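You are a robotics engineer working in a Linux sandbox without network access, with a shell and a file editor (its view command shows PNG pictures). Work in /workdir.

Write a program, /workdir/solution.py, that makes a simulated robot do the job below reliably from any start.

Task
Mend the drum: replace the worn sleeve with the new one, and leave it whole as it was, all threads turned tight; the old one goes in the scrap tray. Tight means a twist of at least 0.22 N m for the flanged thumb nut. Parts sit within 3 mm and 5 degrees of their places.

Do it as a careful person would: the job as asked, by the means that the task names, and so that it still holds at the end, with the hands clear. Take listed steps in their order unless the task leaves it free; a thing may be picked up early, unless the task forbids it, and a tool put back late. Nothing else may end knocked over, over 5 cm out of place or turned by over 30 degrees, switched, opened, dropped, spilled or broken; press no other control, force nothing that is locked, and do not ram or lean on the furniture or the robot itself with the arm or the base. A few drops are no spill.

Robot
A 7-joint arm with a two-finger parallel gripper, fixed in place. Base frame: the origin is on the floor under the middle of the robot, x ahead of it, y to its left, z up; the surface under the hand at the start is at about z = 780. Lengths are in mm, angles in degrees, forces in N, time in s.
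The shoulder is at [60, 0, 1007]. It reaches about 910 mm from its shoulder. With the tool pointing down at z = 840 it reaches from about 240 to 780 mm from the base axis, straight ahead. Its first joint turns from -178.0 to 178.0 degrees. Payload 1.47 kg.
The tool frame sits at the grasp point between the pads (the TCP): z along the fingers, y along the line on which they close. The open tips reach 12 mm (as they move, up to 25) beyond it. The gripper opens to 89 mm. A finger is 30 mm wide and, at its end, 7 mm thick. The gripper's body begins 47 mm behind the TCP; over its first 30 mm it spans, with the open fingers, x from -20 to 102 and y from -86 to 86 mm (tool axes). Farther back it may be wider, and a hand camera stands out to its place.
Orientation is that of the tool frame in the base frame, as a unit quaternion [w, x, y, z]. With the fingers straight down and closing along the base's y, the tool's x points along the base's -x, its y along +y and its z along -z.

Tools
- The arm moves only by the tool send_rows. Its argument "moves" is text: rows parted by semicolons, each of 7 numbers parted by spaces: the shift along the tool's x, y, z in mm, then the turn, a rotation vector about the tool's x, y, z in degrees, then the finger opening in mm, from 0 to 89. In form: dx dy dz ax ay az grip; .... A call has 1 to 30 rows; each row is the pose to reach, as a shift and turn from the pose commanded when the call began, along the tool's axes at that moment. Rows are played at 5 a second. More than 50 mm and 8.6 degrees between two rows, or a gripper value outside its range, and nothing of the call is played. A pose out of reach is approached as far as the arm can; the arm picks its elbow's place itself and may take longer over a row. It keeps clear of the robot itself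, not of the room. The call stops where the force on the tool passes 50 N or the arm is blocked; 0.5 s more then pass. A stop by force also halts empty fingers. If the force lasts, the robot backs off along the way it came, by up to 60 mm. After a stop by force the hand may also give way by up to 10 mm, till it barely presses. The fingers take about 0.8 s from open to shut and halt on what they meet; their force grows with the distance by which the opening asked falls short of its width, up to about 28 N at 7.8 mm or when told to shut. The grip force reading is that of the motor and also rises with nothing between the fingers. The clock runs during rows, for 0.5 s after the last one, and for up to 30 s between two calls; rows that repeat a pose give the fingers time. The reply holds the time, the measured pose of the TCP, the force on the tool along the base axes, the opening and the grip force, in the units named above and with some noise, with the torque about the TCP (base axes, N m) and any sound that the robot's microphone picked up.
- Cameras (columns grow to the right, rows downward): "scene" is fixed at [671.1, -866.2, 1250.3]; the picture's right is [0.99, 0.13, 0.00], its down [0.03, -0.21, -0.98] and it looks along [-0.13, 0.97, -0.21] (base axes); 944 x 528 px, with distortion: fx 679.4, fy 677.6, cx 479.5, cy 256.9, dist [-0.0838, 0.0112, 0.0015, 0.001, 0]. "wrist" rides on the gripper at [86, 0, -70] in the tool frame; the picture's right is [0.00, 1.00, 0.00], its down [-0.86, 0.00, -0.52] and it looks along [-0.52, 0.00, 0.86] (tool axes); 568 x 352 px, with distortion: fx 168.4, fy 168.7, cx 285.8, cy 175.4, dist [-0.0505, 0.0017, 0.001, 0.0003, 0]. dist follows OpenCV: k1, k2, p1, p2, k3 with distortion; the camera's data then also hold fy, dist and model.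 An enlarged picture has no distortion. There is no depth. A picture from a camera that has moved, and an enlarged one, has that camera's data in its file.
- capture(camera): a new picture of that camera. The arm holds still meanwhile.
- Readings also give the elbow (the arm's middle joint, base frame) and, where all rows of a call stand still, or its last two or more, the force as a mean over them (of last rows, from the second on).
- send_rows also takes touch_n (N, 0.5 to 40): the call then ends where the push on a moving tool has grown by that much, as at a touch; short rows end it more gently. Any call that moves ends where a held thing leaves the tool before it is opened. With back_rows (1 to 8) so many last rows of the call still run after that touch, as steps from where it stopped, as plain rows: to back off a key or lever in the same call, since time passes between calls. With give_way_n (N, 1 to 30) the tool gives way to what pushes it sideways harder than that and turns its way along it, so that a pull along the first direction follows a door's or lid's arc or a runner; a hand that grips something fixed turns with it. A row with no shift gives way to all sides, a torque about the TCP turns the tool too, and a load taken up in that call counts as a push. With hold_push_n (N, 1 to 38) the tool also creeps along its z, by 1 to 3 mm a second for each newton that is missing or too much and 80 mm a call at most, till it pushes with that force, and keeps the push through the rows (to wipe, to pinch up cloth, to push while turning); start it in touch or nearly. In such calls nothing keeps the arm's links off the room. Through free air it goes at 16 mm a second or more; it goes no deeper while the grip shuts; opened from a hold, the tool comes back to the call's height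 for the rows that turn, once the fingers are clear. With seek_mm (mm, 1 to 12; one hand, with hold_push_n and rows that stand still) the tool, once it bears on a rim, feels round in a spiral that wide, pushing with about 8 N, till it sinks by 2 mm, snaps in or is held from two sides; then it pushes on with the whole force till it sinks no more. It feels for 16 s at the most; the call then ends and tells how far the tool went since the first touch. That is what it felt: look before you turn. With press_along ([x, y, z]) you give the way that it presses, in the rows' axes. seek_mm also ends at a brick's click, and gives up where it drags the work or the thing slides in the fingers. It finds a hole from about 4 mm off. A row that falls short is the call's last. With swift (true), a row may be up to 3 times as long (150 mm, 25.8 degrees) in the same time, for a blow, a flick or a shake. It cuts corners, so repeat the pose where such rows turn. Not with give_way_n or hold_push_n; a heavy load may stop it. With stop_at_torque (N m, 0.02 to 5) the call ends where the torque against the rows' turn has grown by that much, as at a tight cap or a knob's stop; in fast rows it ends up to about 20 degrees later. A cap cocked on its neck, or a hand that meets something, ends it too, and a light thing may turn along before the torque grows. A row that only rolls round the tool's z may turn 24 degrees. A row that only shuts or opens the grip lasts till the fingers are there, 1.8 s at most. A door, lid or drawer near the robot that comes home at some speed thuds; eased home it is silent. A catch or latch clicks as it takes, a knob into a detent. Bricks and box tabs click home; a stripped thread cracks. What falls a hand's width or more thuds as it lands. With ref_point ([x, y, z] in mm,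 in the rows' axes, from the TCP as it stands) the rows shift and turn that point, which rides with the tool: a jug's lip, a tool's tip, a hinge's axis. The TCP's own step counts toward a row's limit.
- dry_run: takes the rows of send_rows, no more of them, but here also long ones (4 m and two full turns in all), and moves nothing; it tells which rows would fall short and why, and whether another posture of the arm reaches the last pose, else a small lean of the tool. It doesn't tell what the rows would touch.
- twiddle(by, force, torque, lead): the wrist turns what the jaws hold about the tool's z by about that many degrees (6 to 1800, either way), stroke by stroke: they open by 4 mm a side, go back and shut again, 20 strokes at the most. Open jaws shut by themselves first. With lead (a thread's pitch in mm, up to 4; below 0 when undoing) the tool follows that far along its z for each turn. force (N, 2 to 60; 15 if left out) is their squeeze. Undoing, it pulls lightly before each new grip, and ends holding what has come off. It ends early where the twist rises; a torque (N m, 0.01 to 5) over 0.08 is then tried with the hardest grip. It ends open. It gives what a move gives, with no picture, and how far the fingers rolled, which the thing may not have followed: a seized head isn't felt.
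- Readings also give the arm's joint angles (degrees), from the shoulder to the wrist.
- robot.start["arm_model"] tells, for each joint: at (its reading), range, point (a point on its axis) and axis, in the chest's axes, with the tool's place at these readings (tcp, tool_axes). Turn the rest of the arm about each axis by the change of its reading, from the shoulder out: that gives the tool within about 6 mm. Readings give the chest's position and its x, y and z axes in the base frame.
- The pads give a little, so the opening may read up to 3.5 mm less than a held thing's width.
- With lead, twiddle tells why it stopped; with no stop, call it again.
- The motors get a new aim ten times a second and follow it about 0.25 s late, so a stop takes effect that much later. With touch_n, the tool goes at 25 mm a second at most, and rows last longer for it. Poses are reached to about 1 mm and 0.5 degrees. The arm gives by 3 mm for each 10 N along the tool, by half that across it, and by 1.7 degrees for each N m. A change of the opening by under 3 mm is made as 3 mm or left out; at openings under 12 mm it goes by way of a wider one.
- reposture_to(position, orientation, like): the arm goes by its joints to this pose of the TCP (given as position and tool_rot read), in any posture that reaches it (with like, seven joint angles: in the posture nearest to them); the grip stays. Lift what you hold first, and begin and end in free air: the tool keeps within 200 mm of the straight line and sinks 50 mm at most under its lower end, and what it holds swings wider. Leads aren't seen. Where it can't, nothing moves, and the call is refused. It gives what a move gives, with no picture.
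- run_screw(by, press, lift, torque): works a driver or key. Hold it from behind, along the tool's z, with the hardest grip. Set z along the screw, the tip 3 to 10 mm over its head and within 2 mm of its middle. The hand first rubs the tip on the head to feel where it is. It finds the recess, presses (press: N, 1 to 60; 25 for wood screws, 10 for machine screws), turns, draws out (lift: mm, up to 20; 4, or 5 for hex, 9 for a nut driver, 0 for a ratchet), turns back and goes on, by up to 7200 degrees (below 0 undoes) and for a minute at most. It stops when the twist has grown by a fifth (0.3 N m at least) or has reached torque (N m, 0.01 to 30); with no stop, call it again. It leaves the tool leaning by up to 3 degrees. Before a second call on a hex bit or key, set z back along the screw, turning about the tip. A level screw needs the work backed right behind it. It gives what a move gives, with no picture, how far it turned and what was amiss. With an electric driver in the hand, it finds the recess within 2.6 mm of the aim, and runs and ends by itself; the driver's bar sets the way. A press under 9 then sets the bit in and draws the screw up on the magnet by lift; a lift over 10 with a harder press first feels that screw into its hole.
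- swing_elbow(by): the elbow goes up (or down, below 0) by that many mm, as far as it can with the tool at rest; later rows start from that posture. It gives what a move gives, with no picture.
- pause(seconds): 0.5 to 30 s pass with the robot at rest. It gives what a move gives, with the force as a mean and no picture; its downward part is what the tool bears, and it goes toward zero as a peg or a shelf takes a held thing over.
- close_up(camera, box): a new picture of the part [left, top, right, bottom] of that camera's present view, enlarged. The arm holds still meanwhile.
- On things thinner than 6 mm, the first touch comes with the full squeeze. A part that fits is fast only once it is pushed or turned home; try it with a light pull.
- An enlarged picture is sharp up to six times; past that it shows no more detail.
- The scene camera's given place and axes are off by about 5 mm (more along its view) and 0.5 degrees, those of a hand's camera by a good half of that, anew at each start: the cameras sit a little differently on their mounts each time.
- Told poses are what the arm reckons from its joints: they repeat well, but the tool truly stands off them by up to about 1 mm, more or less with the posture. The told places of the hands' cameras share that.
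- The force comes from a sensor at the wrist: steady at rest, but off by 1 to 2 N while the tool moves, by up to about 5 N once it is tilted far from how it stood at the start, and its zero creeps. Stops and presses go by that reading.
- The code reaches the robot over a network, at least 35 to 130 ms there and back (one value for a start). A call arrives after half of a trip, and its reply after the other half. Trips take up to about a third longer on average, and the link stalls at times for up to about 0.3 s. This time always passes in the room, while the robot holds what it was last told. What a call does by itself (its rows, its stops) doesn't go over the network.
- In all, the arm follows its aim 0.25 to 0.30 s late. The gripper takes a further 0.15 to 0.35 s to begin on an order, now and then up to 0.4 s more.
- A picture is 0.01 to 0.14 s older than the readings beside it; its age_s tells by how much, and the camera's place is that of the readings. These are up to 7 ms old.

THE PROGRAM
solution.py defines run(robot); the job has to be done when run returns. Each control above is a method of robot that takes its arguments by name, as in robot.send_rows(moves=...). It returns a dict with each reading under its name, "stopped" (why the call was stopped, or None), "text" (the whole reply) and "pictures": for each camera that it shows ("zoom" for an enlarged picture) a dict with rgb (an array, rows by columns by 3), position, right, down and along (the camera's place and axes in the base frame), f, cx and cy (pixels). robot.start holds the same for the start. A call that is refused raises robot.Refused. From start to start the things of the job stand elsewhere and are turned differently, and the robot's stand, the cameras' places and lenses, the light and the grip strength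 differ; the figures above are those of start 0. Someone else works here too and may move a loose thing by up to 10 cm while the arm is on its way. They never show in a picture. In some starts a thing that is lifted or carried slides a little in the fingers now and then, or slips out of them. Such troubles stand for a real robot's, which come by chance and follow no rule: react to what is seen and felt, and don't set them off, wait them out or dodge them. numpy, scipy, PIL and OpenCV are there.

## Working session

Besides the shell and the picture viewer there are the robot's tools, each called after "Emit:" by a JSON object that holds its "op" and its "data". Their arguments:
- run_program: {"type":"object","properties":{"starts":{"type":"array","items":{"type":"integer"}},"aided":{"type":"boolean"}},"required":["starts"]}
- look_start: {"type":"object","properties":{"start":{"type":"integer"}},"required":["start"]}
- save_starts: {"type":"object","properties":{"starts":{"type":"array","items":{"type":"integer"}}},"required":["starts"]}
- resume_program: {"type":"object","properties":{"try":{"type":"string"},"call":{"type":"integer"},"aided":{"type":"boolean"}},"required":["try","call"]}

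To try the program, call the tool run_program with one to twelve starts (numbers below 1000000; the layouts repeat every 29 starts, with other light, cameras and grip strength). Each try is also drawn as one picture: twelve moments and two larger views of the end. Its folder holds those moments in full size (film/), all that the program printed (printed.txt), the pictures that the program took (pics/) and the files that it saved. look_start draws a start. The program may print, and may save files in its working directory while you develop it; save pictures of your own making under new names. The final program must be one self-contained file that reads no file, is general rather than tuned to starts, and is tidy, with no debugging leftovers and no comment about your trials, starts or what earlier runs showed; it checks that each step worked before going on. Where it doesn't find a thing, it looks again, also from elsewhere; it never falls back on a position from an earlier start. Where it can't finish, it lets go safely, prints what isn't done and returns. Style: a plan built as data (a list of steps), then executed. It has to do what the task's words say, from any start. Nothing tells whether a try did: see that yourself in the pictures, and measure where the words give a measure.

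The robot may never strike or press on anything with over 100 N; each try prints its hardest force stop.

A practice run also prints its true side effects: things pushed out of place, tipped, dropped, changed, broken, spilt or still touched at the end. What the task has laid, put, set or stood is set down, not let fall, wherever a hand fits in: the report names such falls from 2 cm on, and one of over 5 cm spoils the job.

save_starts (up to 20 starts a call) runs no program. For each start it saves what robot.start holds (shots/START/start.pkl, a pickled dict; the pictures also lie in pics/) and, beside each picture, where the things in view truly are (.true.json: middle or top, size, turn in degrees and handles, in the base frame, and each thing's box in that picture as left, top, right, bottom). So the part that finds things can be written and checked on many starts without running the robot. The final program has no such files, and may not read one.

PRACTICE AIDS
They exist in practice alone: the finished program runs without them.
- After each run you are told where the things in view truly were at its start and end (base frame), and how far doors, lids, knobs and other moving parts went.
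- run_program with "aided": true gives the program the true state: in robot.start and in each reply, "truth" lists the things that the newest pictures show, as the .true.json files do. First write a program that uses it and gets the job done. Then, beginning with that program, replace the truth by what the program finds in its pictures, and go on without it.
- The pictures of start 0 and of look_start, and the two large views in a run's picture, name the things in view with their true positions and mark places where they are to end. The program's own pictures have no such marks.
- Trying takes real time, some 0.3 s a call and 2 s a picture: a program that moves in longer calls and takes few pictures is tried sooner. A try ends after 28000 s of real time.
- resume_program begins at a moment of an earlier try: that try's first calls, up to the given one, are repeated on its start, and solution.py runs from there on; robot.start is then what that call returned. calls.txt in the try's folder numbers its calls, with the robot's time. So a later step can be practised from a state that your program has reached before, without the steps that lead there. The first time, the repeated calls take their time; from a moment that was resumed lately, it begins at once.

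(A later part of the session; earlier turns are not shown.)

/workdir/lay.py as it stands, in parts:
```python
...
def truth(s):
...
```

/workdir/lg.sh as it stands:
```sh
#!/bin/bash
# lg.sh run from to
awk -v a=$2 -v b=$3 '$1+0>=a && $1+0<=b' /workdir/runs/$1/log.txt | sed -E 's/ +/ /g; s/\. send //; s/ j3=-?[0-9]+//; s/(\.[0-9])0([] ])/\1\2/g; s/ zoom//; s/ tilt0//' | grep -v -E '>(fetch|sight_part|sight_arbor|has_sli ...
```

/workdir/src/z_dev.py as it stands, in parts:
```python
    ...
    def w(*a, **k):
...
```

Emit:
{"op": "run_program", "data": {"starts": [0,1,2,3], "aided": true}}

```text
start 0: the program ran to its end; ended at 2204 s after 814 calls; force stops 0; side effects: none; picture: runs/022_start0/film.png
truly, at the start (base frame, mm): arbor block middle [596.0, 297.0, 867.0], turned -47.0 degrees; new sleeve middle [718.0, 167.0, 796.0], turned -43.0 degrees; spacer ring middle [596.0, 297.0, 848.0], turned -47.0 degrees; blue sleeve middle [596.0, 297.0, 870.0], turned -47.0 degrees; spacer ring middle [596.0, 297.0, 892.0], turned -47.0 degrees; yellow sleeve middle [596.0, 297.0, 914.0], turned -47.0 degrees; flanged thumb nut middle [596.0, 297.0, 940.0], turned -47.0 degrees; worn sleeve middle [596.0, 297.0, 826.0], turned -47.0 degrees; scrap top [452.0, 398.0, 784.0], turned -63.0 degrees
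truly, at the end (base frame, mm): arbor block middle [596.0, 297.0, 867.0], turned -47.0 degrees; new sleeve middle [597.0, 297.0, 826.0], turned -153.0 degrees; spacer ring middle [597.0, 298.0, 848.0], turned -128.0 degrees; blue sleeve middle [596.0, 297.0, 870.0], turned -48.0 degrees; flanged thumb nut middle [661.0, 54.0, 798.0], turned 102.0 degrees; wooden holder middle [812.0, -322.0, 859.0], turned -41.0 degrees; wooden holder middle [817.0, -196.0, 859.0], turned 52.0 degrees; wooden holder middle [896.0, -384.0, 859.0], turned 48.0 degrees; wooden holder middle [901.0, -256.0, 859.0], turned -39.0 degrees; wooden holder middle [979.0, -311.0, 859.0], turned -40.0 degrees; wooden holder middle [880.0, -110.0, 859.0], turned 57.0 degrees; wooden holder middle [965.0, -169.0, 859.0], turned -35.0 degrees; wooden holder middle [1050.0, -233.0, 859.0], turned -38.0 degrees; wooden holder middle [968.0, -41.0, 859.0], turned 50.0 degrees
, reach, self.load())
           ~~~~~~~~~~~~~^^^^^^^^^^^^^^^^^^^^^^^^^^^^
  File "solution.py", line 352, in look
    picture = self.arm.robot.close_up(camera='wrist', box=[int(value) for value in box])['pictures']['zoom']
              ~~~~~~~~~~~~~~~~~~~~~~~^^^^^^^^^^^^^^^^^^^^^^^^^^^^^^^^^^^^^^^^^^^^^^^^^^^
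  File "solution.py", line 1589, in call
    if _L['clock'] > _LIMIT: raise SystemError('time limit')
                             ^^^^^^^^^^^^^^^^^^^^^^^^^^^^^^^
SystemError: time limit

8 ['159 the nut slipped out of the fingers', '464 the hand met something on its way down', '475 the new sleeve is not where it was', '518 the hand met something on its way down']

start 1: the program ran to its end; ended at 1662 s after 711 calls; force stops 0; side effects: holder was pushed out of place; picture: runs/022_start1/film.png
truly, at the start (base frame, mm): arbor block middle [650.0, 129.0, 867.0], turned -102.0 degrees; new sleeve middle [674.0, 2.0, 796.0], turned -73.0 degrees; spacer ring middle [650.0, 129.0, 848.0], turned -102.0 degrees; blue sleeve middle [650.0, 129.0, 870.0], turned -102.0 degrees; spacer ring middle [650.0, 129.0, 892.0], turned -102.0 degrees; yellow sleeve middle [650.0, 129.0, 914.0], turned -102.0 degrees; flanged thumb nut middle [650.0, 129.0, 940.0], turned -102.0 degrees; worn sleeve middle [650.0, 129.0, 826.0], turned -102.0 degrees; scrap top [616.0, 321.0, 784.0], turned -87.0 degrees
truly, at the end (base frame, mm): arbor block middle [650.0, 129.0, 867.0], turned -102.0 degrees; new sleeve middle [651.0, 129.0, 826.0], turned -73.0 degrees; spacer ring middle [650.0, 129.0, 848.0], turned -58.0 degrees; blue sleeve middle [559.0, 114.0, 796.0], turned -115.0 degrees; spacer ring middle [505.0, -66.0, 786.0], turned -71.0 degrees; yellow sleeve middle [555.0, 9.0, 796.0], turned -103.0 degrees; flanged thumb nut middle [661.0, -125.0, 798.0], turned -108.0 degrees; worn sleeve middle [616.0, 321.0, 800.0], turned 96.0 degrees; wooden holder middle [507.0, 147.0, 859.0], turned -121.0 degrees; scrap tray middle [616.0, 321.0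, 797.0], turned -87.0 degrees; leaflet middle [869.0, 111.0, 913.0], turned -89.0 degrees
Stopped, as the hand met something on its way down. Not done: fit blue sleeve, fit upper ring, fit yellow sleeve, screw on nut
19 ['164 the nut slipped out of the fingers', '396 the hand met something on its way down', '510 the hand met something on its way down', '522 the new sleeve is not where it was']

start 2: the program ran to its end; ended at 934 s after 390 calls; force stops 0; side effects: none; picture: runs/022_start2/film.png
truly, at the start (base frame, mm): arbor block middle [448.0, -382.0, 867.0], turned -141.0 degrees; new sleeve middle [261.0, -532.0, 796.0], turned -129.0 degrees; spacer ring middle [448.0, -382.0, 848.0], turned -141.0 degrees; blue sleeve middle [448.0, -382.0, 870.0], turned -141.0 degrees; spacer ring middle [448.0, -382.0, 892.0], turned -141.0 degrees; yellow sleeve middle [448.0, -382.0, 914.0], turned -141.0 degrees; flanged thumb nut middle [448.0, -382.0, 940.0], turned -141.0 degrees; worn sleeve middle [448.0, -382.0, 826.0], turned -141.0 degrees; scrap top [565.0, -274.0, 784.0], turned -133.0 degrees
truly, at the end (base frame, mm): arbor block middle [448.0, -382.0, 867.0], turned -141.0 degrees; new sleeve middle [258.0, -534.0, 796.0], turned -130.0 degrees; spacer ring middle [302.0, -553.0, 786.0], turned 17.0 degrees; blue sleeve middle [381.0, -258.0, 796.0], turned 95.0 degrees; spacer ring middle [501.0, -103.0, 786.0], turned -25.0 degrees; yellow sleeve middle [427.0, -201.0, 796.0], turned -30.0 degrees; flanged thumb nut middle [353.0, -475.0, 790.0], turned 25.0 degrees; worn sleeve middle [448.0, -382.0, 826.0], turned -141.0 degrees; scrap top [565.0, -274.0, 784.0], turned -133.0 degrees; wooden holder middle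 [283.0, -297.0, 859.0], turned -135.0 degrees; leaflet middle [562.0, -534.0, 913.0], turned -135.0 degrees; wooden holder middle [32.0, -668.0, 859.0], turned -33.0 degrees; wooden holder middle [101.0, -756.0, 859.0], turned -40.0 degrees; wooden holder middle [-54.0, -605.0, 859.0], turned -38.0 degrees
Stopped, as the lower ring is not where it was. Not done: lay aside lower ring, scrap worn sleeve, fit new sleeve, fit lower ring, fit blue sleeve, fit upper ring, fit yellow sleeve, screw on nut
14 ['241 the upper ring slipped out of the fingers', '335 the blue sleeve slipped out of the fingers', '426 the lower ring slipped out of the fingers', '467 the lower ring is not where it was']

start 3: the program ran to its end; ended at 1251 s after 857 calls; force stops 0; side effects: none; picture: runs/022_start3/film.png
truly, at the start (base frame, mm): arbor block middle [527.0, 359.0, 867.0], turned -63.0 degrees; new sleeve middle [680.0, 207.0, 796.0], turned -43.0 degrees; spacer ring middle [527.0, 359.0, 848.0], turned -63.0 degrees; blue sleeve middle [527.0, 359.0, 870.0], turned -63.0 degrees; spacer ring middle [527.0, 359.0, 892.0], turned -63.0 degrees; yellow sleeve middle [527.0, 359.0, 914.0], turned -63.0 degrees; flanged thumb nut middle [527.0, 359.0, 940.0], turned -63.0 degrees; worn sleeve middle [527.0, 359.0, 826.0], turned -63.0 degrees; scrap top [343.0, 524.0, 784.0], turned -13.0 degrees; wooden holder middle [438.0, 212.0, 859.0], turned -45.0 degrees; scrap tray middle [343.0, 524.0, 797.0], turned -13.0 degrees
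truly, at the end (base frame, mm): arbor block middle [528.0, 359.0, 867.0], turned -63.0 degrees; new sleeve middle [528.0, 359.0, 826.0], turned -158.0 degrees; spacer ring middle [528.0, 360.0, 848.0], turned -53.0 degrees; blue sleeve middle [528.0, 360.0, 870.0], turned -79.0 degrees; spacer ring middle [528.0, 359.0, 892.0], turned -74.0 degrees; yellow sleeve middle [528.0, 359.0, 914.0], turned 170.0 degrees; flanged thumb nut middle [528.0, 359.0, 940.0], turned -72.0 degrees; worn sleeve middle [341.0, 525.0, 800.0], turned 102.0 degrees; scrap top [343.0, 525.0, 784.0], turned -13.0 degrees; wooden holder middle [438.0, 212.0, 859.0], turned -45.0 degrees; leaflet middle [688.0, 472.0, 913.0], turned -44.0 degrees; scrap tray middle [343.0, 525.0, 797.0], turned -13.0 degrees
5 ['158 the nut slipped out of the fingers', '249 the yellow sleeve slipped out of the fingers', '295 the yellow sleeve slipped out of the fingers', '372 the upper ring slipped out of the fingers']
```

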